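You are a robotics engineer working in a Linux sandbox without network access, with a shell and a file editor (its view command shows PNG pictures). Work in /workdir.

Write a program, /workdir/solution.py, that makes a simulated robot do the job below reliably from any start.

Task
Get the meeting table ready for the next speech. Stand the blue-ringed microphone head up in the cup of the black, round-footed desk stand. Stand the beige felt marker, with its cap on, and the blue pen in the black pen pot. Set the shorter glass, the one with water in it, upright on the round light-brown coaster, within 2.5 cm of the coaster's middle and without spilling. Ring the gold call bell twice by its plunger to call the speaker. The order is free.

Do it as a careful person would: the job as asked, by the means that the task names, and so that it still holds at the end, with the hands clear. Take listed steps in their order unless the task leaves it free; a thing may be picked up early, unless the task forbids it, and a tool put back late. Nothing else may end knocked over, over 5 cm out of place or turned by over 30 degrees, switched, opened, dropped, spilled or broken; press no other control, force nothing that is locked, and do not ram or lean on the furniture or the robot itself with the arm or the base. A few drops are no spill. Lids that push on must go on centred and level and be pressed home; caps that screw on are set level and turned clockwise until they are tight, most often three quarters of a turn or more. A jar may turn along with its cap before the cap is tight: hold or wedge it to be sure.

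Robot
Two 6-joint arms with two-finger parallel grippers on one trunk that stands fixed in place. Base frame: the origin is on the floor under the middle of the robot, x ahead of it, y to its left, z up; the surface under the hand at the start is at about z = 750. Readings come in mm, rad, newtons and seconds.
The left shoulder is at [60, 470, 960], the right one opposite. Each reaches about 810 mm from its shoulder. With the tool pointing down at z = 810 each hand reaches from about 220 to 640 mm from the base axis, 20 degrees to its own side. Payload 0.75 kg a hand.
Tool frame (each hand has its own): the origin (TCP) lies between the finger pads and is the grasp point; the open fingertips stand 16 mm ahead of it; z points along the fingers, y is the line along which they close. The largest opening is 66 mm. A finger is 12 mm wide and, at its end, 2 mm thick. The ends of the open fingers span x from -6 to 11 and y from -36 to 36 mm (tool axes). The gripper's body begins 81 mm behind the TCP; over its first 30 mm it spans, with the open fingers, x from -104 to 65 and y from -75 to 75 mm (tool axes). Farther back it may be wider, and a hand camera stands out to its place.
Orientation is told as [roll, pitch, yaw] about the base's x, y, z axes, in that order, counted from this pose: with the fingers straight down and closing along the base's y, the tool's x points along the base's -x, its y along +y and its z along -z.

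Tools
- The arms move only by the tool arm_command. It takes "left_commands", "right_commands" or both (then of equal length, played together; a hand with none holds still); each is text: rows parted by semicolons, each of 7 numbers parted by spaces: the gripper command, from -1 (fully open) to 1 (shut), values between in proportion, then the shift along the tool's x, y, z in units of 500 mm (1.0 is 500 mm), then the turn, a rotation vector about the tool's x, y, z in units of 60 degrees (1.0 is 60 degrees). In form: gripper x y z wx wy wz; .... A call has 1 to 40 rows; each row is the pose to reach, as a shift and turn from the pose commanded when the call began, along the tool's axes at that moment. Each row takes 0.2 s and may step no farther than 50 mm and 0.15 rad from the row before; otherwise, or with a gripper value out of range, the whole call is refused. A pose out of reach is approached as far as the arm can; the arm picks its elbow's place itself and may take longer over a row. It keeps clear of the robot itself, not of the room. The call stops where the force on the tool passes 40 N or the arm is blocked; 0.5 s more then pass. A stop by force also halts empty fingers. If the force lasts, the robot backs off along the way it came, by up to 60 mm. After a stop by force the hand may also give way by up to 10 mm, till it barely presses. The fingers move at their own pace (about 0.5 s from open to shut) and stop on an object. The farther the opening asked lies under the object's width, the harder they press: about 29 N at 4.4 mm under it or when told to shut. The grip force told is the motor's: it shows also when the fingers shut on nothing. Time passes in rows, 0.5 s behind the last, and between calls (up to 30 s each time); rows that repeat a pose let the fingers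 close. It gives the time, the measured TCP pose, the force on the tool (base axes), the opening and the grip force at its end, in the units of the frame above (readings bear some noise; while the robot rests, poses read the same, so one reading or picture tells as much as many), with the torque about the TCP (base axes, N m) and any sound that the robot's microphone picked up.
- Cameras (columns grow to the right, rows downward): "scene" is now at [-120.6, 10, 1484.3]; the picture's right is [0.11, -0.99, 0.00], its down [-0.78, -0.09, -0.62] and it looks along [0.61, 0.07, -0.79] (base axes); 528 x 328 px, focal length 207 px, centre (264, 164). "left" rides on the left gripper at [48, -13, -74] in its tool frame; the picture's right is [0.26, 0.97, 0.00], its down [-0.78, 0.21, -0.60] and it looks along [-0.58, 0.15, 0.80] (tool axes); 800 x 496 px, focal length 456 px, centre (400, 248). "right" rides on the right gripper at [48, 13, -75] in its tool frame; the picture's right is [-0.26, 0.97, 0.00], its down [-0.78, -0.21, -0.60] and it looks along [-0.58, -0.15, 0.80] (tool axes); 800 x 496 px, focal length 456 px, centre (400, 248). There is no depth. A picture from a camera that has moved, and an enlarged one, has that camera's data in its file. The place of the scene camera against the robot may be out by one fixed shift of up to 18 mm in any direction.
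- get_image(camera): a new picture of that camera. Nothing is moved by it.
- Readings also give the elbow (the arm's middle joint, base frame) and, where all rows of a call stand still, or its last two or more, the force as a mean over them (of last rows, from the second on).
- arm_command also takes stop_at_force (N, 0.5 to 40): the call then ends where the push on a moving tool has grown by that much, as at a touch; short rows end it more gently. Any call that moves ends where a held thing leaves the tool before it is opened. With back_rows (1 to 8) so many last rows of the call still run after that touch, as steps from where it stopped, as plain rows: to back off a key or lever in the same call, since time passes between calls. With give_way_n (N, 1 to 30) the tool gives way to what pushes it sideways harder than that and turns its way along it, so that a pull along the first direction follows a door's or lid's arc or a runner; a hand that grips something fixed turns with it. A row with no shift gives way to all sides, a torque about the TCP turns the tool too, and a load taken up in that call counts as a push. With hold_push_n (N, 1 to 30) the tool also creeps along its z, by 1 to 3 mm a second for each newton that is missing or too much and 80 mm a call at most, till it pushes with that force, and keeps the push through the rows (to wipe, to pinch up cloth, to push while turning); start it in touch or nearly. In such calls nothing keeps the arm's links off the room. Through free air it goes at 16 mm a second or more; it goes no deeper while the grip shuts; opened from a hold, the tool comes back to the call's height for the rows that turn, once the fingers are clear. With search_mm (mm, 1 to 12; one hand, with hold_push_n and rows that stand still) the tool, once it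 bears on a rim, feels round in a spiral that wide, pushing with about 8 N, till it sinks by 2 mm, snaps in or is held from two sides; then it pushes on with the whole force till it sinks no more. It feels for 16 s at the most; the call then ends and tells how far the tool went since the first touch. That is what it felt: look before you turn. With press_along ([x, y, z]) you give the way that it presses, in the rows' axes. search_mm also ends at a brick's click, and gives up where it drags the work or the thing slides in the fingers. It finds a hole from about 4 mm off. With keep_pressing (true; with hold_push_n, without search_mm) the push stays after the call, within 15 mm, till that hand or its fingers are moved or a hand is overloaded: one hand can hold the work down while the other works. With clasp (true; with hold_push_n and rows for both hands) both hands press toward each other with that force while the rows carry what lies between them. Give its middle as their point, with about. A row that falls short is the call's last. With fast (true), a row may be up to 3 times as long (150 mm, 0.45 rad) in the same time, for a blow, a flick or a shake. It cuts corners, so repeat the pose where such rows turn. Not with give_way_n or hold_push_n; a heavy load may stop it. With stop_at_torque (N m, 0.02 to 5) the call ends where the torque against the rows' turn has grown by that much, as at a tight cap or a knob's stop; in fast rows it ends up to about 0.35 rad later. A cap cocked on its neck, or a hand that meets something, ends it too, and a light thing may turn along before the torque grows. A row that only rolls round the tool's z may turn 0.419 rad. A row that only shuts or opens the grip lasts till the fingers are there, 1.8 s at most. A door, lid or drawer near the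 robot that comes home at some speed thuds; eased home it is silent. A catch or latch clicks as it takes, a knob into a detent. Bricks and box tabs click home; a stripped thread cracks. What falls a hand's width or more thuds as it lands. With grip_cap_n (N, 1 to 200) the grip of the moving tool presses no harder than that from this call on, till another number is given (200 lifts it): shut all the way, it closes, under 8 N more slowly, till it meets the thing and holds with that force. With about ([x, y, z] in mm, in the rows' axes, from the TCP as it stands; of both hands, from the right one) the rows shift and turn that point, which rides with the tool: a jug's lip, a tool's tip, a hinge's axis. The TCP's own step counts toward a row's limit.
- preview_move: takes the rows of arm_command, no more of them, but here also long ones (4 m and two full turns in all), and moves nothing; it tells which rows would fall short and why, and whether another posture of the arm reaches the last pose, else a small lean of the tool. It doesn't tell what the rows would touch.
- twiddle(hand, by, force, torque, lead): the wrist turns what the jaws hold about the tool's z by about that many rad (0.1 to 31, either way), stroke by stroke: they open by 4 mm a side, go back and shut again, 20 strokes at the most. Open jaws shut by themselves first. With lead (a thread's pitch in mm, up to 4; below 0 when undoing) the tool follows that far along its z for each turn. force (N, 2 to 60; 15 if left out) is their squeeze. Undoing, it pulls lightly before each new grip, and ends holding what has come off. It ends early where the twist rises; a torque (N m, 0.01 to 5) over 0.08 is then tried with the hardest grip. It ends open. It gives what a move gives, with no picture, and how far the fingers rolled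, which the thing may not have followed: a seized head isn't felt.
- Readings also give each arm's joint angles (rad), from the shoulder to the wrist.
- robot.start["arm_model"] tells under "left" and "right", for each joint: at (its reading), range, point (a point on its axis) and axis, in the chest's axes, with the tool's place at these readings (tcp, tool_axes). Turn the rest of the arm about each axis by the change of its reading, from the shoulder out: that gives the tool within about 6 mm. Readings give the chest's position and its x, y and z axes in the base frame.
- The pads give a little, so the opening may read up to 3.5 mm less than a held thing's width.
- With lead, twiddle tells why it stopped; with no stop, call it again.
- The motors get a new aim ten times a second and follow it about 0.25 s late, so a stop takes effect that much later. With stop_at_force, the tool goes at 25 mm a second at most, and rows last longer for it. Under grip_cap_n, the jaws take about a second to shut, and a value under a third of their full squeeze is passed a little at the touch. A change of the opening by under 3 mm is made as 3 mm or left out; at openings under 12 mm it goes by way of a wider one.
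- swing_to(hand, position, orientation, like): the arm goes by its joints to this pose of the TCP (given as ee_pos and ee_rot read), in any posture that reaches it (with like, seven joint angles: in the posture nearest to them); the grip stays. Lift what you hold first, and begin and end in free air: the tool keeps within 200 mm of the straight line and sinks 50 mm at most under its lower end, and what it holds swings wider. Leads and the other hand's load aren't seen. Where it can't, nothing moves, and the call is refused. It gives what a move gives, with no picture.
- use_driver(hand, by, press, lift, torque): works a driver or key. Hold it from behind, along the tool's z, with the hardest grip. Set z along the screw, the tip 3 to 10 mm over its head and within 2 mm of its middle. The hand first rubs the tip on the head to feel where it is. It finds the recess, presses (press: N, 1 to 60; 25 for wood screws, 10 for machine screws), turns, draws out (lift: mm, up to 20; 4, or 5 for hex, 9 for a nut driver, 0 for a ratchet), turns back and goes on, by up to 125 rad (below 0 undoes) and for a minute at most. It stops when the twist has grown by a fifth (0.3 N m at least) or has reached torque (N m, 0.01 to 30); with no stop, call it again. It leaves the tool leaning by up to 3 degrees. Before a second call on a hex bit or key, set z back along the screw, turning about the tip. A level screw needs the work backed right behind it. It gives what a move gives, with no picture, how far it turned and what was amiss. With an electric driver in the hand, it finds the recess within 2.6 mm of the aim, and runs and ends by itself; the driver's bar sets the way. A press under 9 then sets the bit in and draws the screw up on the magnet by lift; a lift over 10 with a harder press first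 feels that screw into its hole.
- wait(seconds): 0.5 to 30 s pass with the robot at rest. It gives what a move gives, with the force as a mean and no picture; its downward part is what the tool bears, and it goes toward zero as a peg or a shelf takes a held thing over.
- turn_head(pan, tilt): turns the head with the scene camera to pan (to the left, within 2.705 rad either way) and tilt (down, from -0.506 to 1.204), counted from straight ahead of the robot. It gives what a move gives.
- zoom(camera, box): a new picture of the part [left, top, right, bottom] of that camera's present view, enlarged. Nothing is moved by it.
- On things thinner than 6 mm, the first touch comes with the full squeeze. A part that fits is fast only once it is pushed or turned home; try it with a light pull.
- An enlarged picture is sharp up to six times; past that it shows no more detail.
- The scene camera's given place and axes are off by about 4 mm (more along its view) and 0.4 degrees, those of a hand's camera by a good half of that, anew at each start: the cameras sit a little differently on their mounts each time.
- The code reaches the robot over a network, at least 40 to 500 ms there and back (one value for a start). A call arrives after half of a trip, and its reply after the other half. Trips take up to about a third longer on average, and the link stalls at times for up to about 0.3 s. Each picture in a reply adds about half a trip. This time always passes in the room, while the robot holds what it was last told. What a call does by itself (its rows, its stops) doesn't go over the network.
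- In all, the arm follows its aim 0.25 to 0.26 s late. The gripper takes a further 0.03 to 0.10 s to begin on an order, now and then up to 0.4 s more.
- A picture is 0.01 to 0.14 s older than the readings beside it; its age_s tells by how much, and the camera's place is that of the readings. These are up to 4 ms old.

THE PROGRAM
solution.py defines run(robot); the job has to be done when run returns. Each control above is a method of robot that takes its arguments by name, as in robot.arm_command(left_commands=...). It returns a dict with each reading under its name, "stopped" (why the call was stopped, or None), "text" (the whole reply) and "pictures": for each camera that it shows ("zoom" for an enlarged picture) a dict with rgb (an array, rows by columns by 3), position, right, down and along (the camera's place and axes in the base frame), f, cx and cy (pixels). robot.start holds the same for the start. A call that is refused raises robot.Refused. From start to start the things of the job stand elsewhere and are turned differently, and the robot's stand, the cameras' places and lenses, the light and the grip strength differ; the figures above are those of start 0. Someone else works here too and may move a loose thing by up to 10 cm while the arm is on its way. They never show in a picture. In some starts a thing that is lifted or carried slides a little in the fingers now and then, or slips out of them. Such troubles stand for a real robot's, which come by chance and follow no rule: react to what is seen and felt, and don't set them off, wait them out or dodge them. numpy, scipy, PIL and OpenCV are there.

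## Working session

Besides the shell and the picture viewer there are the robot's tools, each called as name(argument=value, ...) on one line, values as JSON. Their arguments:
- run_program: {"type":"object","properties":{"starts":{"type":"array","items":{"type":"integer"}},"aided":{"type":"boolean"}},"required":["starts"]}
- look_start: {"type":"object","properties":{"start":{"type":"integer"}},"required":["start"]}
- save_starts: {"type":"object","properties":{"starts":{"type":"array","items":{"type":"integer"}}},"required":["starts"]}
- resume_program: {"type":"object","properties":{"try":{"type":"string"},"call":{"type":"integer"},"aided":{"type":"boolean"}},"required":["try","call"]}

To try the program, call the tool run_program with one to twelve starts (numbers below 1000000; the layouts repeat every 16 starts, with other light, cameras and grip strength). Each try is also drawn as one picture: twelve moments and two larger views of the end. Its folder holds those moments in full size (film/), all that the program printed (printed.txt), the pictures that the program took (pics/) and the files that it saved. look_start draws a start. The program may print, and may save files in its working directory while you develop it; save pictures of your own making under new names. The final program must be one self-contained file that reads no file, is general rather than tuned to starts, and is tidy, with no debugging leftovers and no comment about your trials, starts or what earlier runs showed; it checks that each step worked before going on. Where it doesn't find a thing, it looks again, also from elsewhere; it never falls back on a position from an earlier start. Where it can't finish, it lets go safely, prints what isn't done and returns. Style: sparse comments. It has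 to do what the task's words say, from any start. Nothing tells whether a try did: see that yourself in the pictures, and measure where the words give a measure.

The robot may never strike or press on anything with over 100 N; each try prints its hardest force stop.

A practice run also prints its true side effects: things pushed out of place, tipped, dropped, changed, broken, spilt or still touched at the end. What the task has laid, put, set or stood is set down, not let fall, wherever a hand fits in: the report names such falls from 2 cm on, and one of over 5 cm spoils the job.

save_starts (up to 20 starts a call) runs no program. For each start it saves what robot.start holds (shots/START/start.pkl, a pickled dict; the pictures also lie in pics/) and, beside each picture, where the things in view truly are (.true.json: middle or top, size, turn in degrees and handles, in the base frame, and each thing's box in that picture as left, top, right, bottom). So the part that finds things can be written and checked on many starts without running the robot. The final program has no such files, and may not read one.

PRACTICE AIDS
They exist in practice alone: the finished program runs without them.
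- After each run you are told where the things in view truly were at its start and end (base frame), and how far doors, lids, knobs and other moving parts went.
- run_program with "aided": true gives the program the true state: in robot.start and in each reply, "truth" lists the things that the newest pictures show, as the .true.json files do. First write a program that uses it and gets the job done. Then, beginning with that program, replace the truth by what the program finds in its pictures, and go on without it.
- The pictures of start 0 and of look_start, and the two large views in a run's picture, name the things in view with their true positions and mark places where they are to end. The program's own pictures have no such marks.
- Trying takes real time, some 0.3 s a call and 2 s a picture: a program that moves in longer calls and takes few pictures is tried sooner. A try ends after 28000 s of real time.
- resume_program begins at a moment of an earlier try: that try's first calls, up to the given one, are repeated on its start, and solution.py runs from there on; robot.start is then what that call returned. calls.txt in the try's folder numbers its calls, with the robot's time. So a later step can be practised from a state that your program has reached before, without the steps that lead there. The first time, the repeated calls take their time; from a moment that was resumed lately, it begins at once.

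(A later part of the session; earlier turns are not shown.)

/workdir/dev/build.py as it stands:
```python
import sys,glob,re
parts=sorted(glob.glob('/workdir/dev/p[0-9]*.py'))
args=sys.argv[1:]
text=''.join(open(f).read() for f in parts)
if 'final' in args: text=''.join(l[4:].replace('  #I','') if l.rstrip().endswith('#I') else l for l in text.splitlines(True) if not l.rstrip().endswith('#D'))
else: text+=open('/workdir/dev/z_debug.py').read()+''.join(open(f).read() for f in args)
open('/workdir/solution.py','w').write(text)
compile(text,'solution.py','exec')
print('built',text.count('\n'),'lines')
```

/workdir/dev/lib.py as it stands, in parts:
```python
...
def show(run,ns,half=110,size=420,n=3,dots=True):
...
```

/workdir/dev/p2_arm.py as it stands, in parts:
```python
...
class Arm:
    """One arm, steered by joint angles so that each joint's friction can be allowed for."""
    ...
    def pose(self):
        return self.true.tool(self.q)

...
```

```bash
cd /workdir && cat dev/p7_plan.py dev/p4_body.py
```

```text
# ---------------------------------------------------------------- planning

TRAVEL_HEIGHT = TABLE + 135
PLATFORM_EDGE, PLATFORM_TOP = 215.0, 840.0
CAMERA = np.array([48.0, 0.0, -75.0])
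PADS = np.array([2.5, 0.0, 0.0])
OPENING = {BELL: 0.0, MARKER: 36.0, PEN: 28.0, MIC: 62.0, GLASS: OPEN}
HOVER = 25.0
AZIMUTHS = np.arange(0, 360, 10) * DEG


def hand_points(opening):
    return np.vstack(fingers(opening) + PALM)


def body(arm, q, opening, held=None):
    """The arm, and what it holds, as balls: their middles for each set of joint angles, and radii."""
    links, local = arm.true.links(q), hand_points(opening)
    radii = np.zeros(len(local))
    if held:
        middles, sizes = held.balls()
        local, radii = np.vstack([local, middles]), np.r_[radii, sizes]
    share = np.linspace(0, 1, 7)[:, None]
    bars = [a[..., None, :] + share * (b - a)[..., None, :]
            for a, b in ((links.wrist, links.elbow), (links.elbow, (links.elbow + links.shoulder) / 2))]
    return np.concatenate([links.tool.apply(local)] + bars, -2), np.r_[radii, np.full(14, LINK)]


def room(points, radii, things):
    least = np.full(points.shape[:-2], float(FAR))
    for thing in things:
        least = np.minimum(least, (thing.distance(points) - radii).min(-1))
    return least


def apart(points, radii, others, other_radii):
    """The least gap between two sets of balls."""
    gaps, nearest = spatial.cKDTree(others).query(points, distance_upper_bound=200)
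    return (np.minimum(gaps, 200) - np.r_[other_radii, 0][nearest] - radii).min(-1)


def headroom(points, radii, tcp):
    """Height over the robot's platform and over low things that may lie around the fingertips."""
    floor = TABLE + np.clip(0.4 * (norm(points[..., :2] - tcp[..., None, :2]) - 26), 0, 42)
    return (points[..., 2] - radii - np.where(points[..., 0] < PLATFORM_EDGE, PLATFORM_TOP, floor)).min(-1)


def inside(points):
    """How far the points stay from the furniture beside the table."""
    return np.maximum(450 - points[..., 0], 350 - points[..., 1]).min(-1)


def crowding(gap):
    return 3 * ramp(gap, 28, 4) ** 2


def strain(arm, q):
    """A cost for postures in which the arm is unsteady; infinite for those it must not take."""
    with np.errstate(invalid="ignore"):
        bend = np.abs(q[..., 4])
        allowed = np.all((q > JOINT_LOW) & (q < JOINT_HIGH), -1) & (bend > 13 * DEG) & (q[..., 2] > 30 * DEG)
        cost = (3 * ramp(q[..., 2], 70 * DEG, 30 * DEG) ** 2 + 1.5 * ramp(bend, 35 * DEG, 13 * DEG) ** 2
                + 0.5 * ramp(np.abs(q[..., 3]), 80 * DEG, 170 * DEG) + 0.3 * ramp(np.abs(q[..., 5]), 2.6, 3.0))
    return np.where(allowed, cost, np.inf)


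@dataclass
class Route:
    """Tool poses joined by straight moves, the joint angles along them, and the cost of it all."""

    arm: Arm
    index: int
    poses: list
    q: np.ndarray
    cost: float


def routes(arm, stages, opening, things, costs, held=None, target=None, rays=None, bends=(1, -1), keep=1):
    """The cheapest of many candidate routes. Each stage holds one pose for each candidate.

    A target may be touched by the fingers, a held thing is let go before the last move,
    and at the second stage the arm had better keep out of the rays.
    """
    poses, marks = [stages[0]], []
    for a, b in zip(stages, stages[1:]):
        poses += [a.toward(b, s) for s in np.linspace(0, 1, int(norm(b.p - a.p).max() / 28) + 2)[1:]]
        marks.append(len(poses) - 1)
    poses = Pose(np.stack([pose.p for pose in poses], 1), np.stack([pose.R for pose in poses], 1))
    load_gap, found = np.full(len(poses.p), float(FAR)), []
    if held:
        middles, sizes = held.balls()
        others = [t for t in things if t.shape is not HOME[held.shape]]
        load_gap = room(poses[:, :marks[-2] + 1].apply(middles), sizes, others).min(1) + 3
    for bend in bends:
        q = arm.true.solve(poses, bend)
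        cost = costs + strain(arm, q).max(1)
        smooth = np.all(np.abs(np.nan_to_num(np.diff(q, axis=1))) < 0.6, axis=(1, 2))
        usable = np.flatnonzero(np.isfinite(cost) & smooth & (load_gap > 5))
        least = cost + crowding(load_gap)
        usable = usable[np.argsort(least[usable])]
        for batch in np.array_split(usable, len(usable) // 30 + 1):
            if not len(batch) or (len(found) == keep and least[batch[0]] > found[-1].cost - 0.1):
                break
            points, radii = body(arm, q[batch], opening)
            gap = np.minimum(load_gap[batch], room(points, radii, things).min(1))
            fits = (gap > 5) & (headroom(points, radii, poses.p[batch]).min(1) > 0) & (inside(points).min(1) > 0)
            total = cost[batch] + crowding(gap)
            if target:
                distances = target.distance(points).min(1)
                fits &= (distances.min(-1) > 0) & (distances[:, 2 * len(FINGER):].min(-1) > 8)
            if rays is not None:
                total += 2 * ramp(apart(points[:, marks[0]], radii, rays, np.zeros(len(rays))), 45, 15)
            found += [Route(arm, i, [s[i] for s in stages], q[i], c) for i, c in zip(batch[fits], total[fits])]
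            found = sorted(found, key=lambda route: route.cost)[:keep]
    return found


def aloft(poses, opening, held=None, height=TRAVEL_HEIGHT + 12):
    """The same poses, raised till all of the hand and its load is at travelling height."""
    lowest = poses.apply(hand_points(opening))[..., 2].min(-1)
    if held:
        middles, sizes = held.balls()
        lowest = np.minimum(lowest, (poses.apply(middles)[..., 2] - sizes).min(-1))
    return poses + UP * np.maximum(height - lowest, 1)[..., None]


def rod_grasps(thing, opening, clearance=1.0):
    """Tool poses that take a lying thing near the end that is to be on top, and their costs."""
    shape, R, spots, costs = thing.shape, [], [], []
    if shape is MIC:
        ends, slants = [(-1, 158)], np.arange(70, 111, 10)
    else:
        ends, slants = [(-1, shape.length - 27), (1, 28)], np.arange(35, 91, 5)
    for (down, s), slant, lean, flip in itertools.product(ends, slants, range(-24, 25, 6), (1, -1)):
        along = thing.axis * down
        side = turn(along * lean * DEG) @ unit(np.cross(along, UP))
        z = np.cos(slant * DEG) * along + np.sin(slant * DEG) * np.cross(along, side)
        R.append(np.array([np.cross(side * flip, z), side * flip, z]).T)
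        spots.append(thing.at(s))
        costs.append((lean / 13) ** 2 + 0.5 * ((slant - (80 if shape is MIC else 60)) / 25) ** 2
                     + 3 * max(-z[0], 0))
    R = np.array(R)
    poses = Pose(np.array(spots) - R @ PADS, R)
    lowest = poses.apply(np.vstack(fingers(opening)))[..., 2].min(-1)
    return poses.back((np.maximum(TABLE + clearance - lowest, 0) / -R[:, 2, 2])[:, None]), np.array(costs)


def glass_grasps(glass):
    azimuth, tilt, roll = grid(np.arange(-120, 121, 10), np.arange(40, 66, 5), [0, 180]).T
    R = tool_axes(azimuth * DEG, tilt * DEG, roll * DEG)
    return Pose(glass.at(66) - R @ (PADS - [0, 0, 1]), R), 0.3 * np.abs(tilt - 52) / 12


def low_end(held):
    """Which end of a held thing is to go down, and which way along its axis is then up."""
    if held.shape in (MIC, GLASS) or norm(held.at(0)) > norm(held.at(held.shape.length)):
        return held.at(0), held.axis
    return held.at(held.shape.length), -held.axis


def stood(held, foot, up, azimuths):
    """Tool poses that stand the held thing on a spot."""
    end, axis = low_end(held)
    R = turn_onto(UP, up) @ rot(2, azimuths) @ turn_onto(axis, UP)
    return Pose(foot - R @ end, R)


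def watch_poses(spot, distance):
    """Tool poses whose camera looks past or between the fingers at a spot, and the directions in which it looks."""
    azimuth, tilt, roll, aim = grid(np.arange(-150, 151, 15), np.arange(0, 91, 15), np.arange(0, 360, 45), [17, 28]).T
    R = tool_axes(azimuth * DEG, tilt * DEG, roll * DEG)
    sights = (R @ rot(1, -aim * DEG))[..., 2]
    return Pose(spot - sights * distance - R @ CAMERA, R), sights


def sight_lines(eye, spots):
    return np.vstack([spot + np.outer(np.arange(25, min(norm(eye - spot), 600), 10), unit(eye - spot)) for spot in spots])


def joined(batches):
    return Pose(np.concatenate([b.p for b in batches]), np.concatenate([b.R for b in batches]))


def approaches(thing):
    """Stages that lead to a grip on the thing, or to the bell's plunger, and their costs."""
    if thing.shape is BELL:
        azimuth, tilt, roll = grid(np.arange(-90, 91, 10), np.arange(0, 71, 5), [0, 180]).T
        R = tool_axes(azimuth * DEG, tilt * DEG, roll * DEG)
        tips = np.array([[-3, 0, 15], [8, 0, 15]]) @ np.swapaxes(R, 1, 2)
        last = Pose(thing.at(BELL.length + 1) - tips[np.arange(len(R)), tips[..., 2].argmin(1)], R)
        near, costs = last + UP * 18, (tilt / 50) ** 2
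    elif thing.shape is GLASS:
        last, costs = glass_grasps(thing)
        near = last.back(60)
    else:
        last, costs = rod_grasps(thing, OPENING[thing.shape])
        near = last + UP * 40
    return [aloft(near, OPENING[thing.shape]), near, last], costs


def stances(home):
    """Spots for a thing's foot and its ways up from there: what stands in the pot leans to its wall."""
    sides = heading(np.arange(0, 360, 30) * DEG) if home.shape is POT else np.zeros((1, 3))
    floor = home.at(home.shape.hollow[0])
    return [(floor + 11 * side, unit(UP + 0.14 * side)) for side in sides]


def insertions(held, home):
    """Stages that stand the held thing in the pot or cup and draw the hand back, and their costs."""
    seated = joined([stood(held, foot, up, AZIMUTHS) for foot, up in stances(home)])
    hover = seated + UP * (home.shape.length - home.shape.hollow[0] + HOVER)
    costs = np.repeat([0.3 - 2 * up[0] for _, up in stances(home)], len(AZIMUTHS))
    return [aloft(hover, OPEN, held), hover, seated, seated.back(60)], costs


def carries(held, start, spot):
    """Stages that take the glass upright and low to a spot and draw the hand back, and their costs."""
    azimuth, height = grid(np.arange(-90, 91, 10), [32, 50, 75, 105, 135]).T
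    glass = held.moved(start)
    R = rot(2, azimuth * DEG) @ turn_onto(glass.axis, UP) @ start.R
    seated = Pose(spot - R @ held.base, R)
    lifted = Pose(start.p + np.outer(TABLE + height - glass.base[2], UP), np.tile(start.R, (len(R), 1, 1)))
    hover = seated + np.outer(TABLE + height - spot[2], UP)
    return [lifted, hover, seated, seated.back(60)], height / 40 + 0.4 * np.abs(azimuth) / 45


def upright(held, pose, foot, up=UP):
    """The tool pose that stands the held thing on a spot with the least turn."""
    end, axis = low_end(held)
    R = turn_onto(pose.R @ axis, up) @ pose.R
    return Pose(foot - R @ end, R)


def seat(held, pose, home, index):
    """The tool pose that sets the held thing in its place, for the route with this index."""
    foot, up = (home.at(COASTER.length), UP) if held.shape is GLASS else stances(home)[index // len(AZIMUTHS)]
    return upright(held, pose, foot, up)


# --------------------------------------------------------- the robot's body


def loft(sections, spacing):
    """Points on the front and sides of a bar whose sections are (z, least x, most x, least y, most y)."""
    points = []
    for a, b in zip(np.array(sections[:-1], float), np.array(sections[1:], float)):
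        for z, x0, x1, y0, y1 in np.linspace(a, b, int(abs(a[0] - b[0]) / spacing) + 2):
            xs, ys = (np.linspace(lo, hi, int(abs(hi - lo) / spacing) + 2) for lo, hi in ((x0, x1), (y0, y1)))
            points += [(x, y, z) for x in xs for y in ys if x in (x0, x1) or y in (y0, y1) or z == sections[0][0]]
    return np.unique(np.round(points, 1), axis=0)


FINGER = loft([(15, -3, 8, 0, 2), (0, -8, 11, 1.5, 8), (-58, -29, 29, 7, 27), (-82, -22, 22, 7, 27)], 11)
PALM = [loft([(-81, -38, 28, -76, 76), (-108, -38, 28, -76, 76)], 15),
        loft([(-69, 30, 65, -24, 24), (-96, 30, 65, -24, 24)], 15),
        loft([(-93, -106, -38, -24, 24), (-148, -118, -38, -24, 24)], 15),
        loft([(-108, -32, 32, -36, 36), (-225, -32, 32, -36, 36)], 25)]
LINK = 40.0


def fingers(opening):
    return [(FINGER + [0, opening / 2, 0]) * [1, s, 1] for s in (1, -1)]


def hide_arm(view, arm, own=False):
    links = arm.true.links(arm.q)
    for part in fingers(arm.width) + ([] if own else PALM):
        view.hide(links.tool.apply(part), 2.5 if own else 5)
    if not own:
        for a, b in ((links.shoulder, links.elbow), (links.elbow, links.wrist)):
            view.hide(np.linspace(a, b, 5), LINK + 5)
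```

```bash
cd /workdir && cat dev/lib.py; ls runs/017_start19; sed -n '222,300p' runs/017_start19/calls.txt | cut -c1-220
```

```text
import glob,os,pickle,sys,time,json
for _f in sorted(glob.glob('/workdir/dev/p[0-9]*.py')): exec(compile(open(_f).read(),_f,'exec'))
np.set_printoptions(suppress=True,precision=2,linewidth=200)
def mkview(d):
    v=View.__new__(View);v.rgb=d['rgb'];v.pose=Pose(d['p'],d['R']);v.f=d['f'];v.centre=d['centre'];v.free=d['free'];v.layers={};return v
def loadviews(run):
    truth,L=pickle.load(open(f'/workdir/runs/{run}/views.pkl','rb'));return truth,[(t,mkview(d)) for t,d in L]
TN={'microphone':'blue-ringed microphone','marker':'felt marker','pen':'pen','desk stand':'microphone desk stand','pen pot':'pen pot','water glass':'water glass','coaster':'coaster','bell':'call bell'}
def truepose(sh,T):
    if TN[sh.name] not in T: return None
    t=T[TN[sh.name]];c=np.array(t['centre'])
    if sh is MIC: a=unit(c-T["blue microphone's battery cap"]['centre']) if "blue microphone's battery cap" in T else unit([.99,.13,.052]);return c-128*a,a
    if sh is MARKER: a=heading((t['yaw']+89.5)*DEG);return c-77*a,a
    if sh is PEN: a=-heading(t['yaw']*DEG);return c-70*a,a
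    return np.array([c[0],c[1],750.]),UP
def overlay(v,items,centre=None,half=80,size=520,dots=True):
    if centre is None: centre=items[0][1]+items[0][2]*items[0][0].length/2
    c=v.project(centre);h=half*v.f/v.depth(centre);k=size/2/h
    M=np.array([[k,0,size/2-k*c[0]],[0,k,size/2-k*c[1]]])
    im=(255*(v.rgb/255.)**.7).astype(np.uint8);im[v.free==0]=im[v.free==0]*np.array([1,.8,.8])
    im=cv2.warpAffine(im,M,(size,size),flags=cv2.INTER_CUBIC)
    for sh,b,a in items if dots else []:
        uv,t,ok=outline(sh,b[None],a[None],v)
        for p in uv[ok]: cv2.circle(im,tuple(((M[:,:2]@p+M[:,2])*16).astype(int).tolist()),20,(0,255,0),-1,cv2.LINE_AA,4)
    return im
def sheet(ims,n=3,name='/workdir/tmp/m.png'):
    ims=ims+[ims[0]*0]*(-len(ims)%n)
    cv2.imwrite(name,np.vstack([np.hstack(ims[i:i+n]) for i in range(0,len(ims),n)])[...,::-1])
def note(*a): pass
def keep(*a): pass
SH={s.name:s for s in SHAPES}
def loadk(run,n):
    tag,data,things,truth=pickle.load(open(f'/workdir/runs/{run}/k{n:02d}.pkl','rb'))
    views=[mkview(dict(d,rgb=cv2.imdecode(d['rgb'],1),free=cv2.imdecode(d['free'],0))) for d in data]
    return tag,views,[Thing(SH[n],b,a) for n,b,a in things],truth
def show(run,ns,half=110,size=420,n=3,dots=True):
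    ims=[]
    for k in ns:
        tag,views,things,_=loadk(run,k)
        for v in views:
            im=overlay(v,[(t.shape,t.base,t.axis) for t in things],half=half if len(things)==1 else 380,size=size,dots=dots,centre=None if len(things)==1 else np.array([500,-60,760.]))
            cv2.putText(im,f'{k} {tag}',(4,16),0,.55,(255,255,0),1,cv2.LINE_AA);ims.append(im)
    sheet(ims,n)
calls.txt
film
film.png
k01.pkl
k02.pkl
k03.pkl
k04.pkl
k05.pkl
k06.pkl
k07.pkl
k08.pkl
k09.pkl
k10.pkl
k11.pkl
k12.pkl
k13.pkl
k14.pkl
k15.pkl
k16.pkl
k17.pkl
k18.pkl
k19.pkl
k20.pkl
k21.pkl
k22.pkl
k23.pkl
k24.pkl
k25.pkl
k26.pkl
k27.pkl
k28.pkl
k29.pkl
k30.pkl
k31.pkl
k32.pkl
k33.pkl
k34.pkl
k35.pkl
k36.pkl
k37.pkl
out.txt
pics
printed.txt
solution.py
222 331.0 s arm_command
223 332.4 s arm_command
224 335.6 s arm_command
225 337.9 s arm_command
226 340.1 s arm_command
227 342.3 s arm_command
228 344.5 s arm_command
229 346.7 s arm_command
230 348.9 s swing_to
231 349.7 s arm_command
232 349.8 s get_image
233 350.7 s zoom
234 350.8 s zoom
235 353.5 s arm_command
236 355.3 s arm_command
237 357.1 s arm_command
238 358.8 s arm_command
239 360.4 s arm_command
240 362.0 s arm_command
241 363.6 s arm_command
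242 365.1 s arm_command
243 365.9 s arm_command
244 367.3 s arm_command
245 369.7 s arm_command
246 371.9 s arm_command
247 374.3 s arm_command
248 374.4 s get_image
249 375.2 s zoom
250 375.3 s zoom
251 379.1 s swing_to
252 381.2 s swing_to
253 381.3 s zoom
254 381.5 s zoom
255 381.6 s zoom
256 381.8 s zoom
257 382.0 s zoom
258 382.2 s zoom
259 382.4 s zoom
260 382.6 s zoom
261 382.8 s zoom
262 392.7 s arm_command
263 394.1 s swing_to
264 395.5 s swing_to
265 396.3 s arm_command
266 396.4 s get_image
267 397.4 s zoom
268 401.3 s arm_command
269 401.4 s get_image
270 402.4 s zoom
271 405.2 s arm_command
272 406.9 s arm_command
273 408.7 s arm_command
274 410.5 s arm_command
275 412.3 s arm_command
276 415.1 s arm_command
277 417.4 s arm_command
278 418.8 s arm_command
279 421.8 s arm_command
280 423.6 s arm_command
281 425.8 s arm_command
282 427.5 s swing_to
283 428.3 s arm_command
284 428.4 s get_image
285 429.2 s zoom
286 429.3 s zoom
287 432.0 s arm_command
288 433.8 s arm_command
289 435.3 s arm_command
290 436.9 s arm_command
291 438.5 s arm_command
292 440.1 s arm_command
293 441.6 s arm_command
294 442.4 s arm_command
295 443.6 s arm_command
296 446.0 s arm_command
297 448.1 s arm_command
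298 450.7 s arm_command
299 450.8 s get_image
300 451.7 s zoom
```

```bash
cd /workdir && cat dev/p1_geom.py dev/p2_arm.py
```

```text
"""Gets the meeting table ready: bell, marker, pen, water glass and microphone.

Lengths are in mm and angles in rad, in the robot's base frame.
"""

import contextlib
import copy
import itertools
from dataclasses import dataclass

import cv2
import numpy as np
from scipy import ndimage, optimize, spatial
from scipy.spatial.transform import Rotation

TABLE = 750.0
UP = np.array([0.0, 0.0, 1.0])
DEG = np.pi / 180


class Setback(Exception):
    """A step did not work out; it may be tried again."""


# ---------------------------------------------------------------- geometry


def norm(v):
    return np.linalg.norm(v, axis=-1)


def unit(v):
    v = np.asarray(v, float)
    return v / (norm(v)[..., None] + 1e-12)


def dot(a, b):
    return (a * b).sum(-1)


def angle(a, b):
    return np.arccos(np.clip(dot(unit(a), unit(b)), -1, 1))


def turn(v):
    return Rotation.from_rotvec(v).as_matrix()


def turn_vector(R):
    return Rotation.from_matrix(R).as_rotvec()


def turn_onto(a, b):
    return turn(unit(np.cross(a, b)) * angle(a, b))


def rot(axis, a):
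    """Turns by the angles a about coordinate axis 0, 1 or 2."""
    i, j = (axis + 1) % 3, (axis + 2) % 3
    R = np.zeros(np.shape(a) + (3, 3))
    R[..., axis, axis] = 1
    R[..., i, i] = R[..., j, j] = np.cos(a)
    R[..., j, i] = np.sin(a)
    R[..., i, j] = -np.sin(a)
    return R


def heading(a):
    return np.stack([np.cos(a), np.sin(a), np.zeros_like(a)], -1)


def across(axis):
    a = unit(np.cross(axis, [1.0, 0, 0] if abs(axis[0]) < 0.8 else [0, 1.0, 0]))
    return a, np.cross(axis, a)


@dataclass
class Pose:
    p: np.ndarray
    R: np.ndarray

    def __matmul__(self, other):
        return Pose(self.p + self.R @ other.p, self.R @ other.R)

    def __add__(self, shift):
        return Pose(self.p + shift, self.R)

    def __getitem__(self, index):
        return Pose(self.p[index], self.R[index])

    def inverse(self):
        return Pose(-self.R.T @ self.p, self.R.T)

    def apply(self, points):
        return np.asarray(points, float) @ np.swapaxes(self.R, -1, -2) + self.p[..., None, :]

    def point(self, local):
        return self.p + self.R @ np.asarray(local, float)

    def back(self, distance):
        return self + self.R[..., 2] * -distance

    def toward(self, other, share):
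        part = turn(turn_vector(other.R @ np.swapaxes(self.R, -1, -2)) * share)
        return Pose(self.p + (other.p - self.p) * share, part @ self.R)

    def nudged(self, d):
        return Pose(self.p + d[:3], turn(d[3:]) @ self.R)


# -------------------------------------------------------------------- arms

SIDE = {"left": -1, "right": 1}
TOOL_DOWN = np.diag([-1.0, 1.0, -1.0])
JOINT_LOW = np.array([-3.054, -1.815, 0.035, -3.054, -1.833, -3.054]) + 0.11
JOINT_HIGH = np.array([3.054, 1.222, 3.107, 3.054, 2.199, 3.054]) - 0.11
OPEN = 66.0

# How far each joint trails its command as it rises and as it falls,
# unloaded and for each N m that it bears.
LAG = np.array([[-0.14, -0.30, -0.10, -0.15, -0.22, -0.25], [0.14, 0.70, -0.15, 0.15, 0.22, 0.2]]) * DEG
LAG_PER_LOAD = np.array([[0, 0.10, 0.04, 0.7, 0.3, 0.3], [0, 0.28, 0.30, 0.9, 0.5, 0.5]]) * DEG

# Likely errors of an arm: joint readings, place and tilt of its foot, link lengths, camera mount.
ARM_ERRORS = np.r_[np.repeat([1.2, 3], 3) * DEG, 7, 5, 3, 0.5 * DEG, 0.5 * DEG, 1.0, 1.0, np.repeat([3, 0.4 * DEG], 3)]


def tool_axes(azimuth, tilt, roll=0.0):
    """Fingers pointing down, then tilted up toward the azimuth and rolled."""
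    return rot(2, azimuth) @ rot(1, -np.asarray(tilt)) @ TOOL_DOWN @ rot(2, roll)


@dataclass
class Links:
    shoulder: np.ndarray
    elbow: np.ndarray
    wrist: np.ndarray
    tool: Pose
    axes: list

    def torques(self, payload):
        pivots = [self.shoulder] * 2 + [self.elbow] + [self.wrist] * 3
        masses = [(1, 0.8, (self.shoulder + self.elbow) / 2), (2, 0.6, (self.elbow + self.wrist) / 2),
                  (5, 0.8, self.wrist + self.tool.R @ [-10, 0, 70]), (5, payload, self.tool.p)]
        return np.stack([sum(9.8e-3 * kg * dot(np.cross(UP, at - pivots[j]), self.axes[j])
                             for last, kg, at in masses if j <= last) for j in range(6)], -1)


class Build:
    """An arm's kinematics, for one set of joint readings or for many at once."""

    def __init__(self, side, errors=ARM_ERRORS * 0):
        self.side, self.offset, self.mount = side, errors[:6], errors[13:]
        self.foot = Pose([60, -470 * side, 960] + errors[6:9], turn([*errors[9:11], 0]))
        self.upper, self.fore, self.hand = np.array([59.5, 0, 300 + errors[11]]), 300 + errors[12], 199.7

    def links(self, q):
        q, side = q + self.offset, self.side
        waist = self.foot.R @ rot(2, side * q[..., 0])
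        fore = waist @ rot(1, q[..., 1] + q[..., 2])
        rolled = fore @ rot(2, side * q[..., 3])
        R = rolled @ rot(1, q[..., 4]) @ rot(2, side * q[..., 5])
        elbow = self.foot.p + waist @ rot(1, q[..., 1]) @ self.upper
        wrist = elbow + fore[..., 2] * self.fore
        axes = [side * waist[..., 2], waist[..., 1], waist[..., 1],
                side * fore[..., 2], rolled[..., 1], side * R[..., 2]]
        return Links(np.broadcast_to(self.foot.p, wrist.shape), elbow, wrist,
                     Pose(wrist + R[..., 2] * self.hand, R), axes)

    def tool(self, q):
        return self.links(q).tool

    def solve(self, pose, bend):
        """Joint readings for tool poses, the wrist bent one way (+1) or the other; NaN out of reach."""
        w = (pose.p - self.hand * pose.R[..., 2] - self.foot.p) @ self.foot.R
        upper, crook, side = norm(self.upper), np.arctan2(self.upper[0], self.upper[2]), self.side
        waist = np.arctan2(w[..., 1], w[..., 0])
        elbow = np.arccos(np.clip((dot(w, w) - upper**2 - self.fore**2) / (2 * upper * self.fore), -1, 1))
        lean = np.arctan2(norm(w[..., :2]), w[..., 2])
        lean = lean - np.arctan2(self.fore * np.sin(elbow), upper + self.fore * np.cos(elbow))
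        M = np.swapaxes(self.foot.R @ rot(2, waist) @ rot(1, lean + elbow), -1, -2) @ pose.R
        q = np.stack([side * waist, lean - crook, elbow + crook,
                      side * np.arctan2(bend * M[..., 1, 2], bend * M[..., 0, 2]),
                      bend * np.arccos(np.clip(M[..., 2, 2], -1, 1)),
                      side * np.arctan2(bend * M[..., 2, 1], -bend * M[..., 2, 0])], -1)
        return np.where(norm(w)[..., None] < upper + self.fore, q - self.offset, np.nan)


class Arm:
    """One arm, steered by joint angles so that each joint's friction can be allowed for."""

    def __init__(self, robot, hand):
        self.robot, self.hand, self.side = robot, hand, SIDE[hand]
        self.told = self.true = Build(self.side)
        self.bias = np.zeros((2, 6))
        self.held = None
        self.opening = OPEN
        self.heard = []
        self.take(robot.start)
        self.command = self.q

    def take(self, reply):
        self.q = np.delete(np.array(reply[self.hand + "_joint angles"], float), 2)
        R = Rotation.from_euler("xyz", reply[self.hand + "_ee_rot"]).as_matrix() @ TOOL_DOWN
        finer = self.told.solve(Pose(np.array(reply[self.hand + "_ee_pos"], float), R), 1)[:3]
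        if np.all(np.abs(finer - self.q[:3]) < 0.003):
            self.q[:3] = finer
        self.width = float(reply[self.hand + "_width"])
        self.heard += [line[6:].strip() for line in reply["text"].split("\n") if line.startswith("heard:")]

    @property
    def pose(self):
        return self.true.tool(self.q)

    def aim(self, q, way):
        """The command that brings the joints to these readings, moving this way (-1 to 1)."""
        load = self.told.links(q).torques(self.held.shape.mass if self.held else 0.0)
        rising, falling = LAG + LAG_PER_LOAD * load + self.bias
        return q - (rising + falling) / 2 - way * (rising - falling) / 2

    def learn(self, q, way):
        for row, moved in zip(self.bias, (way > 0, way < 0)):
            row += moved * np.clip(self.q - q, -0.008, 0.008) * [0.3, 0.5, 0.35, 0.2, 0.2, 0.2]
        self.bias[:] = np.clip(self.bias, -0.015, 0.015)

    def play(self, commands):
        """Sends joint commands as rows of tool poses."""
        steps = []
        for a, b in zip([self.command] + commands[:-1], commands):
            one, other = self.told.tool(a), self.told.tool(b)
            n = int(max(norm(other.p - one.p) / 45, norm(turn_vector(other.R @ one.R.T)) / 0.13)) + 1
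            steps += list(np.linspace(a, b, n + 1)[1:])
        for first in range(0, len(steps), 40):
            origin, rows = self.told.tool(self.command).inverse(), []
            for q in steps[first:first + 40]:
                step = origin @ self.told.tool(q)
                row = [1 - 2 * self.opening / OPEN, *step.p / 500, *turn_vector(step.R) / (60 * DEG)]
                rows.append(" ".join(f"{v:.6f}" for v in row))
            try:
                reply = self.robot.arm_command(**{self.hand + "_commands": ";".join(rows)})
            except self.robot.Refused as refusal:
                raise Setback(f"a move of the {self.hand} arm was refused: {refusal}") from None
            self.take(reply)
            self.command = q
            self.check(reply)

    def send(self, command):
        pose = self.told.tool(command)
        reply = self.robot.swing_to(
            hand=self.hand, position=pose.p.tolist(), like=np.insert(command, 2, 0.0).tolist(),
            orientation=Rotation.from_matrix(pose.R @ TOOL_DOWN).as_euler("xyz").tolist())
        self.take(reply)
        self.command = command
        return reply

    def check(self, reply):
        """After a stop the command is not known, so it is set to where the arm is."""
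        if reply["stopped"]:
            self.command = self.q
            with contextlib.suppress(self.robot.Refused):
                self.send(self.aim(self.q, 0))
            raise Setback(f"the {self.hand} arm was {reply['stopped'][:120]}")

    def swing(self, q, splits=4):
        """Goes by the joints; a swing that is long or refused is made in two parts."""
        if np.abs(q - self.q).max() < (1.0 if self.held else 2.4):
            way = np.sign(q - self.q) * (np.abs(q - self.q) > 0.05)
            with contextlib.suppress(self.robot.Refused):
                self.check(self.send(self.aim(q, way)))
                return self.learn(q, way)
        if not splits:
            raise Setback(f"the {self.hand} arm cannot swing there")
        stops = [self.q + (q - self.q) * share for share in (0.5, 0.35, 0.65)]
        self.swing(next((stop for stop in stops if abs(stop[4]) > 10 * DEG), stops[0]), splits - 1)
        self.swing(q, splits - 1)

    def rest(self):
        """Takes the strain off the joints, so that they do not creep."""
        self.play([self.aim(self.q, 0)])

    def grip(self, opening):
        self.opening = float(np.clip(opening, 0, OPEN))
        self.play([self.command] * 3)
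        return self.width

    def commands(self, path):
        """Commands along a path, each joint's friction taken up before it has to turn."""
        way, commands = np.zeros(6), []
        for a, b in zip(path, path[1:]):
            new = np.where(np.abs(b - a) > 0.02 * DEG, np.sign(b - a), way)
            if np.any(new[:3] != way[:3]):
                commands.append(self.aim(a, np.where(new == way, way, 0.8 * new)))
            way = new
            commands.append(self.aim(b, way))
        return commands, way

    def line(self, goal, step, start=None):
        """Joint angles along the straight way to a tool pose, slowing toward its end."""
        start = self.q if start is None else start
        here = self.true.tool(start)
        n = int(max(norm(goal.p - here.p), 250 * norm(turn_vector(goal.R @ here.R.T))) / step) + 1
        shares = np.r_[np.arange(1, n), n - 0.35, n] / n
        path = np.array([start] + [self.true.solve(here.toward(goal, s), np.sign(start[4])) for s in shares])
        if not np.all(np.abs(np.diff(path, axis=0)) < 0.6):
            raise Setback(f"the {self.hand} arm cannot go that way")
        return path

    def glide(self, goal, step=10.0, free=True):
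        """Moves in a straight line; if it may touch something (not free), the push stays on."""
        path = self.line(goal, step)
        commands, way = self.commands(path)
        self.play(commands + commands[-1:] * 2 + [self.aim(path[-1], 0)] * free)
        if free:
            self.learn(path[-1], way * ((path[-1] - path[0]) * way > 0.4 * DEG))

    def reach(self, goal, within=1.0, point=(0, 0, 0), step=10.0):
        """Goes straight to a pose, then corrects till the tool's given point is where it should be."""
        self.glide(goal, step)
        for _ in range(4):
            here = self.pose
            miss = goal.point(point) - here.point(point)
            askew = norm(turn_vector(goal.R @ here.R.T)) > 1.2 * DEG
            if norm(miss) < within and not askew:
                break
            self.glide(goal if askew else here + miss, step)
```

```bash
cd /workdir && python -c "
exec(open('dev/lib.py').read())
show('017_start19',[21,22,24,25,26,27],half=110,size=400,n=4)
"
```

```text
(no output)
```

View /workdir/tmp/m.png

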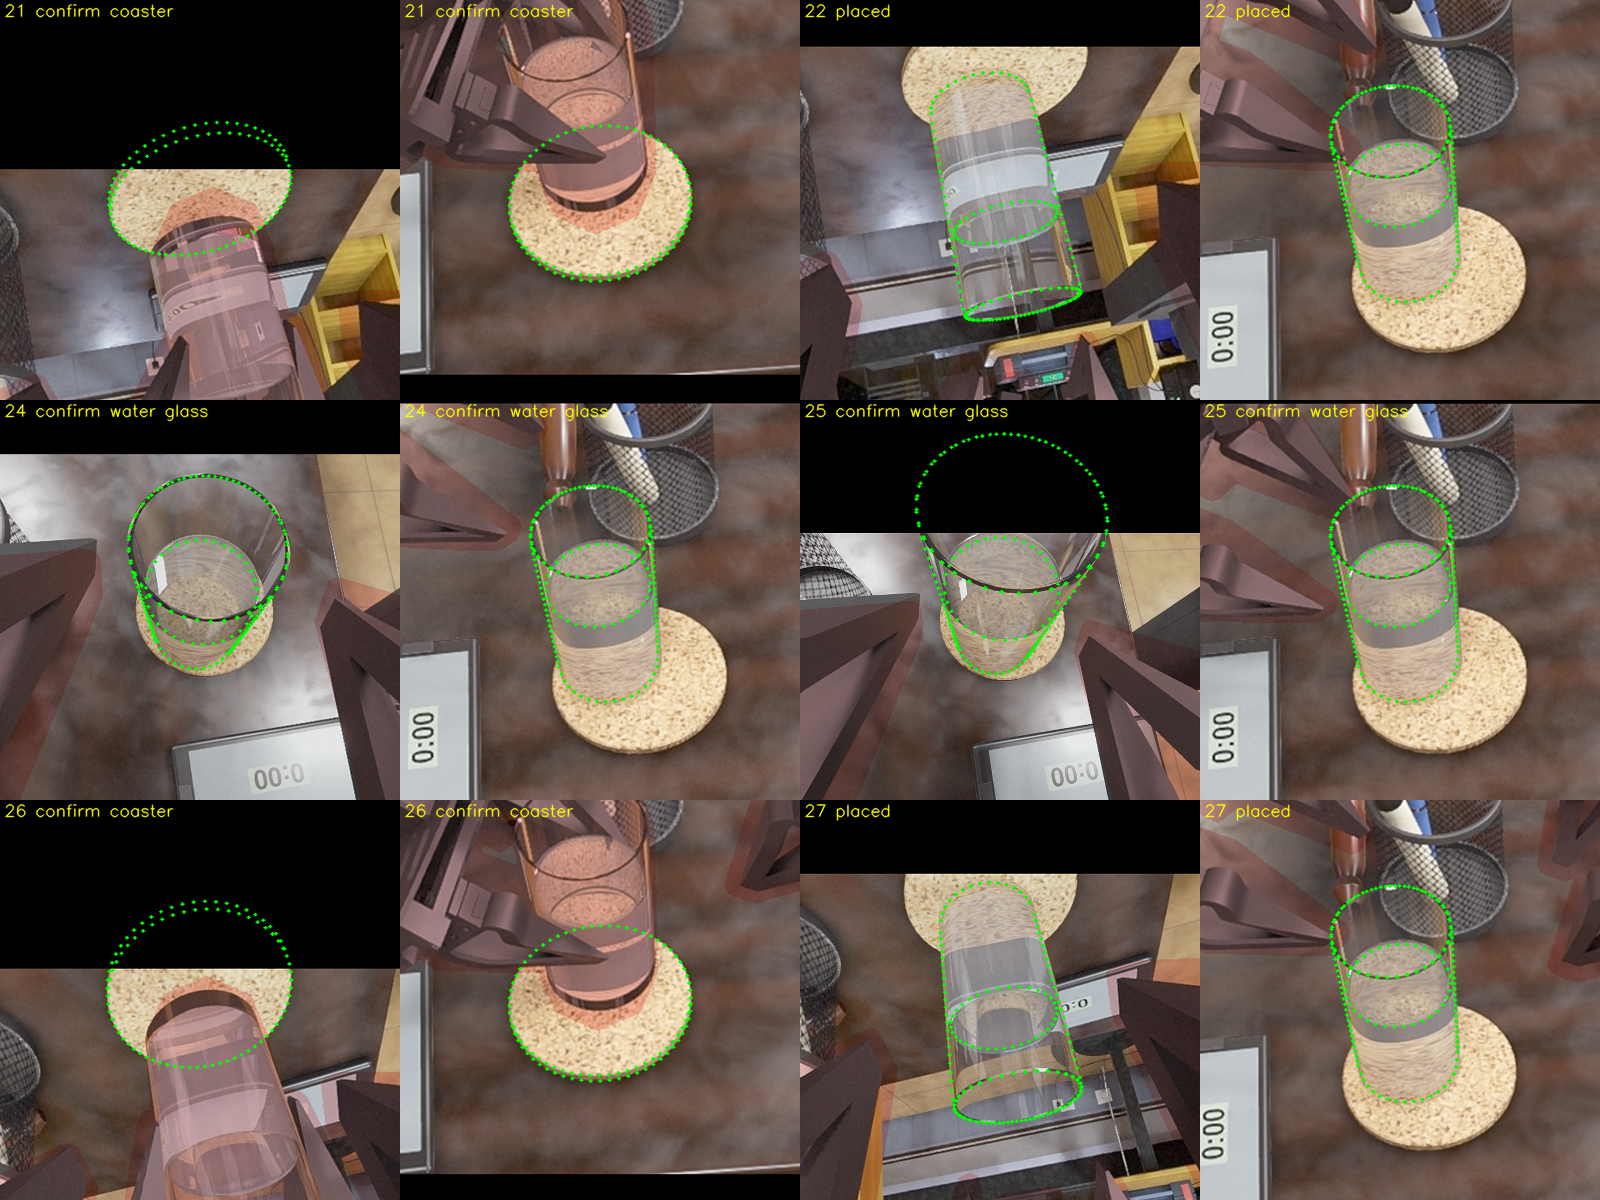

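```bash
cd /workdir && cat > dev/probe_rel.py <<'EOF'


def run(robot):
    def tell(tag):
        r = robot.get_image(camera='scene')
        for t in r['truth']:
            if t['name'] == 'water glass': print(tag, t['centre'], t.get('yaw'), {k: v for k, v in t.items() if k not in ('name', 'centre', 'yaw', 'box')})
        print('   ', r['text'][:0], np.round(arm.pose.p, 1), np.round(np.degrees(arm.q), 2), arm.width)
    arm = Arm(robot, 'left')
    tell('resumed')
    robot.get_image(camera='left')
EOF
python dev/build.py dev/probe_rel.py
```

```text
built 1807 lines
```

resume_program(try="017_start19", call=293, aided=true)

```text
start 19: the program ran to its end; ended at 442 s after 2 calls; force stops 0; side effects: water glass is still touched; picture: runs/018_start19/film.png
truly, at the start (base frame, mm): blue-ringed microphone middle [349.0, -296.0, 770.0], turned 91.0 degrees; cup of the desk stand top [550.0, -280.0, 770.0], turned 0.0 degrees; felt marker middle [511.0, 143.0, 758.0], turned -79.0 degrees; pen pot top [530.0, 20.0, 754.0], turned 0.0 degrees; pen middle [546.0, -143.0, 755.0], turned 128.0 degrees; water glass middle [332.0, -81.0, 810.0], turned 88.0 degrees; coaster middle [391.0, 33.0, 753.0], turned -113.0 degrees; bell plunger middle [650.0, -150.0, 809.0], slid to -0.0 (shut 0.0, open 6.0); mobile phone middle [355.0, 158.0, 755.0], turned 3.0 degrees; phone stopwatch key middle [416.0, 161.0, 761.0], slid to -0.0 (shut 0.0, open 1.0); marker cap middle [454.0, 133.0, 760.0], turned -79.0 degrees; blue microphone switch middle [347.0, -307.0, 789.0], slid to -0.0 (shut 0.0, open 10.0); pen pot middle [530.0, 20.0, 799.0], turned 0.0 degrees; blue microphone's battery cap middle [240.0, -310.0, 764.0], turned 91.0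 degrees; microphone desk stand middle [550.0, -280.0, 797.0], turned 0.0 degrees; call bell middle [650.0, -150.0, 773.0], turned 0.0 degrees
truly, at the end (base frame, mm): blue-ringed microphone middle [349.0, -296.0, 770.0], turned 91.0 degrees; cup of the desk stand top [550.0, -280.0, 770.0], turned 0.0 degrees; felt marker middle [521.0, 38.0, 816.0], turned 101.0 degrees; pen pot top [530.0, 20.0, 754.0], turned 0.0 degrees; pen middle [554.0, 34.0, 824.0], turned 29.0 degrees; water glass middle [392.0, 30.0, 817.0], turned 118.0 degrees; coaster middle [391.0, 33.0, 753.0], turned -113.0 degrees; marker cap middle [514.0, 52.0, 872.0], turned 101.0 degrees; pen pot middle [530.0, 20.0, 799.0], turned 0.0 degrees; mobile phone middle [355.0, 158.0, 755.0], turned 3.0 degrees; microphone desk stand middle [550.0, -280.0, 797.0], turned 0.0 degrees; wooden gavel middle [646.0, 80.0, 786.0], turned 0.0 degrees; blue microphone's battery cap middle [240.0, -310.0, 764.0], turned 91.0 degrees; sound block middle [720.0, 78.0, 764.0], turned 0.0 degrees
truly, parts that move: bell plunger slides from 0 (shut) to 6 (open) mm: -0 at the start, -0 to 6 on the way, -0 at the end; phone stopwatch key slides from 0 (shut) to 1 (open) mm: -0 at the start, -0 to -0 on the way, -0 at the end; blue microphone switch slides from 0 (shut) to 10 (open) mm: -0 at the start, -0 to -0 on the way, -0 at the end
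resumed [392.0, 30.0, 817.0] 118.0 {'size': [64.0, 62.0, 120.0], 'tilt': 3, 'foot_top_z': [755.0, 880.0]}
     [394.1  31.3 821.7] [39.  39.2 94.4 75.3 42.6 54. ] 60.1
```

resume_program(try="017_start19", call=295, aided=true)

```text
start 19: the program ran to its end; ended at 444 s after 2 calls; force stops 0; side effects: water glass is still touched; picture: runs/019_start19/film.png
truly, at the start (base frame, mm): blue-ringed microphone middle [349.0, -296.0, 770.0], turned 91.0 degrees; cup of the desk stand top [550.0, -280.0, 770.0], turned 0.0 degrees; felt marker middle [511.0, 143.0, 758.0], turned -79.0 degrees; pen pot top [530.0, 20.0, 754.0], turned 0.0 degrees; pen middle [546.0, -143.0, 755.0], turned 128.0 degrees; water glass middle [332.0, -81.0, 810.0], turned 88.0 degrees; coaster middle [391.0, 33.0, 753.0], turned -113.0 degrees; bell plunger middle [650.0, -150.0, 809.0], slid to -0.0 (shut 0.0, open 6.0); mobile phone middle [355.0, 158.0, 755.0], turned 3.0 degrees; phone stopwatch key middle [416.0, 161.0, 761.0], slid to -0.0 (shut 0.0, open 1.0); marker cap middle [454.0, 133.0, 760.0], turned -79.0 degrees; blue microphone switch middle [347.0, -307.0, 789.0], slid to -0.0 (shut 0.0, open 10.0); pen pot middle [530.0, 20.0, 799.0], turned 0.0 degrees; blue microphone's battery cap middle [240.0, -310.0, 764.0], turned 91.0 degrees; microphone desk stand middle [550.0, -280.0, 797.0], turned 0.0 degrees; call bell middle [650.0, -150.0, 773.0], turned 0.0 degrees
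truly, at the end (base frame, mm): blue-ringed microphone middle [349.0, -296.0, 770.0], turned 91.0 degrees; cup of the desk stand top [550.0, -280.0, 770.0], turned 0.0 degrees; felt marker middle [521.0, 38.0, 816.0], turned 101.0 degrees; pen pot top [530.0, 20.0, 754.0], turned 0.0 degrees; pen middle [554.0, 34.0, 824.0], turned 29.0 degrees; water glass middle [394.0, 30.0, 816.0], turned 119.0 degrees; coaster middle [391.0, 33.0, 753.0], turned -113.0 degrees; marker cap middle [514.0, 52.0, 872.0], turned 101.0 degrees; pen pot middle [530.0, 20.0, 799.0], turned 0.0 degrees; mobile phone middle [355.0, 158.0, 755.0], turned 3.0 degrees; microphone desk stand middle [550.0, -280.0, 797.0], turned 0.0 degrees; wooden gavel middle [646.0, 80.0, 786.0], turned 0.0 degrees; blue microphone's battery cap middle [240.0, -310.0, 764.0], turned 91.0 degrees; sound block middle [720.0, 78.0, 764.0], turned 0.0 degrees
truly, parts that move: bell plunger slides from 0 (shut) to 6 (open) mm: -0 at the start, -0 to -0 on the way, -0 at the end; phone stopwatch key slides from 0 (shut) to 1 (open) mm: -0 at the start, -0 to -0 on the way, -0 at the end; blue microphone switch slides from 0 (shut) to 10 (open) mm: -0 at the start, -0 to -0 on the way, -0 at the end
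resumed [394.0, 30.0, 816.0] 119.0 {'size': [64.0, 62.0, 120.0], 'tilt': 1, 'foot_top_z': [756.0, 877.0]}
     [395.1  30.7 822.9] [38.9 39.2 94.4 75.8 42.6 53.6] 65.9
```

resume_program(try="017_start19", call=296, aided=true)

```text
start 19: the program ran to its end; ended at 446 s after 2 calls; force stops 0; side effects: water glass is still touched; picture: runs/020_start19/film.png
truly, at the start (base frame, mm): blue-ringed microphone middle [349.0, -296.0, 770.0], turned 91.0 degrees; cup of the desk stand top [550.0, -280.0, 770.0], turned 0.0 degrees; felt marker middle [511.0, 143.0, 758.0], turned -79.0 degrees; pen pot top [530.0, 20.0, 754.0], turned 0.0 degrees; pen middle [546.0, -143.0, 755.0], turned 128.0 degrees; water glass middle [332.0, -81.0, 810.0], turned 88.0 degrees; coaster middle [391.0, 33.0, 753.0], turned -113.0 degrees; bell plunger middle [650.0, -150.0, 809.0], slid to -0.0 (shut 0.0, open 6.0); mobile phone middle [355.0, 158.0, 755.0], turned 3.0 degrees; phone stopwatch key middle [416.0, 161.0, 761.0], slid to -0.0 (shut 0.0, open 1.0); marker cap middle [454.0, 133.0, 760.0], turned -79.0 degrees; blue microphone switch middle [347.0, -307.0, 789.0], slid to -0.0 (shut 0.0, open 10.0); pen pot middle [530.0, 20.0, 799.0], turned 0.0 degrees; blue microphone's battery cap middle [240.0, -310.0, 764.0], turned 91.0 degrees; microphone desk stand middle [550.0, -280.0, 797.0], turned 0.0 degrees; call bell middle [650.0, -150.0, 773.0], turned 0.0 degrees
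truly, at the end (base frame, mm): blue-ringed microphone middle [349.0, -296.0, 770.0], turned 91.0 degrees; cup of the desk stand top [550.0, -280.0, 770.0], turned 0.0 degrees; felt marker middle [521.0, 38.0, 816.0], turned 101.0 degrees; pen pot top [530.0, 20.0, 754.0], turned 0.0 degrees; pen middle [554.0, 34.0, 824.0], turned 29.0 degrees; water glass middle [394.0, 36.0, 817.0], turned 130.0 degrees; coaster middle [391.0, 33.0, 753.0], turned -113.0 degrees; marker cap middle [514.0, 52.0, 872.0], turned 101.0 degrees; mobile phone middle [355.0, 158.0, 755.0], turned 3.0 degrees; pen pot middle [530.0, 20.0, 799.0], turned 0.0 degrees; microphone desk stand middle [550.0, -280.0, 797.0], turned 0.0 degrees; wooden gavel middle [646.0, 80.0, 786.0], turned 0.0 degrees; blue microphone's battery cap middle [240.0, -310.0, 764.0], turned 91.0 degrees; sound block middle [720.0, 78.0, 764.0], turned 0.0 degrees
truly, parts that move: bell plunger slides from 0 (shut) to 6 (open) mm: -0 at the start, -0 to -0 on the way, -0 at the end; phone stopwatch key slides from 0 (shut) to 1 (open) mm: -0 at the start, -0 to -0 on the way, -0 at the end; blue microphone switch slides from 0 (shut) to 10 (open) mm: -0 at the start, -0 to -0 on the way, -0 at the end
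resumed [394.0, 36.0, 817.0] 130.0 {'size': [64.0, 62.0, 120.0], 'tilt': 3, 'foot_top_z': [755.0, 879.0]}
     [396.3  46.9 835.5] [37.3 36.3 96.8 74.  43.9 54.2] 65.9
```

resume_program(try="017_start19", call=297, aided=true)

```text
start 19: the program ran to its end; ended at 448 s after 2 calls; force stops 0; side effects: water glass is still touched; picture: runs/021_start19/film.png
truly, at the start (base frame, mm): blue-ringed microphone middle [349.0, -296.0, 770.0], turned 91.0 degrees; cup of the desk stand top [550.0, -280.0, 770.0], turned 0.0 degrees; felt marker middle [511.0, 143.0, 758.0], turned -79.0 degrees; pen pot top [530.0, 20.0, 754.0], turned 0.0 degrees; pen middle [546.0, -143.0, 755.0], turned 128.0 degrees; water glass middle [332.0, -81.0, 810.0], turned 88.0 degrees; coaster middle [391.0, 33.0, 753.0], turned -113.0 degrees; bell plunger middle [650.0, -150.0, 809.0], slid to -0.0 (shut 0.0, open 6.0); mobile phone middle [355.0, 158.0, 755.0], turned 3.0 degrees; phone stopwatch key middle [416.0, 161.0, 761.0], slid to -0.0 (shut 0.0, open 1.0); marker cap middle [454.0, 133.0, 760.0], turned -79.0 degrees; blue microphone switch middle [347.0, -307.0, 789.0], slid to -0.0 (shut 0.0, open 10.0); pen pot middle [530.0, 20.0, 799.0], turned 0.0 degrees; blue microphone's battery cap middle [240.0, -310.0, 764.0], turned 91.0 degrees; microphone desk stand middle [550.0, -280.0, 797.0], turned 0.0 degrees; call bell middle [650.0, -150.0, 773.0], turned 0.0 degrees
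truly, at the end (base frame, mm): blue-ringed microphone middle [349.0, -296.0, 770.0], turned 91.0 degrees; cup of the desk stand top [550.0, -280.0, 770.0], turned 0.0 degrees; felt marker middle [521.0, 38.0, 816.0], turned 101.0 degrees; pen pot top [530.0, 20.0, 754.0], turned 0.0 degrees; pen middle [554.0, 34.0, 824.0], turned 29.0 degrees; water glass middle [396.0, 44.0, 816.0], turned 147.0 degrees; coaster middle [391.0, 33.0, 753.0], turned -113.0 degrees; marker cap middle [514.0, 52.0, 872.0], turned 101.0 degrees; mobile phone middle [355.0, 158.0, 755.0], turned 3.0 degrees; pen pot middle [530.0, 20.0, 799.0], turned 0.0 degrees; microphone desk stand middle [550.0, -280.0, 797.0], turned 0.0 degrees; wooden gavel middle [646.0, 80.0, 786.0], turned 0.0 degrees; blue microphone's battery cap middle [240.0, -310.0, 764.0], turned 91.0 degrees; sound block middle [720.0, 78.0, 764.0], turned 0.0 degrees
truly, parts that move: bell plunger slides from 0 (shut) to 6 (open) mm: -0 at the start, -0 to -0 on the way, -0 at the end; phone stopwatch key slides from 0 (shut) to 1 (open) mm: -0 at the start, -0 to -0 on the way, -0 at the end; blue microphone switch slides from 0 (shut) to 10 (open) mm: -0 at the start, -0 to -0 on the way, -0 at the end
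resumed [396.0, 44.0, 816.0] 147.0 {'size': [64.0, 62.0, 120.0], 'tilt': 1, 'foot_top_z': [756.0, 877.0]}
     [401.4  77.5 859.8] [ 33.6  31.4 100.2  71.   46.9  55.1] 65.9
```

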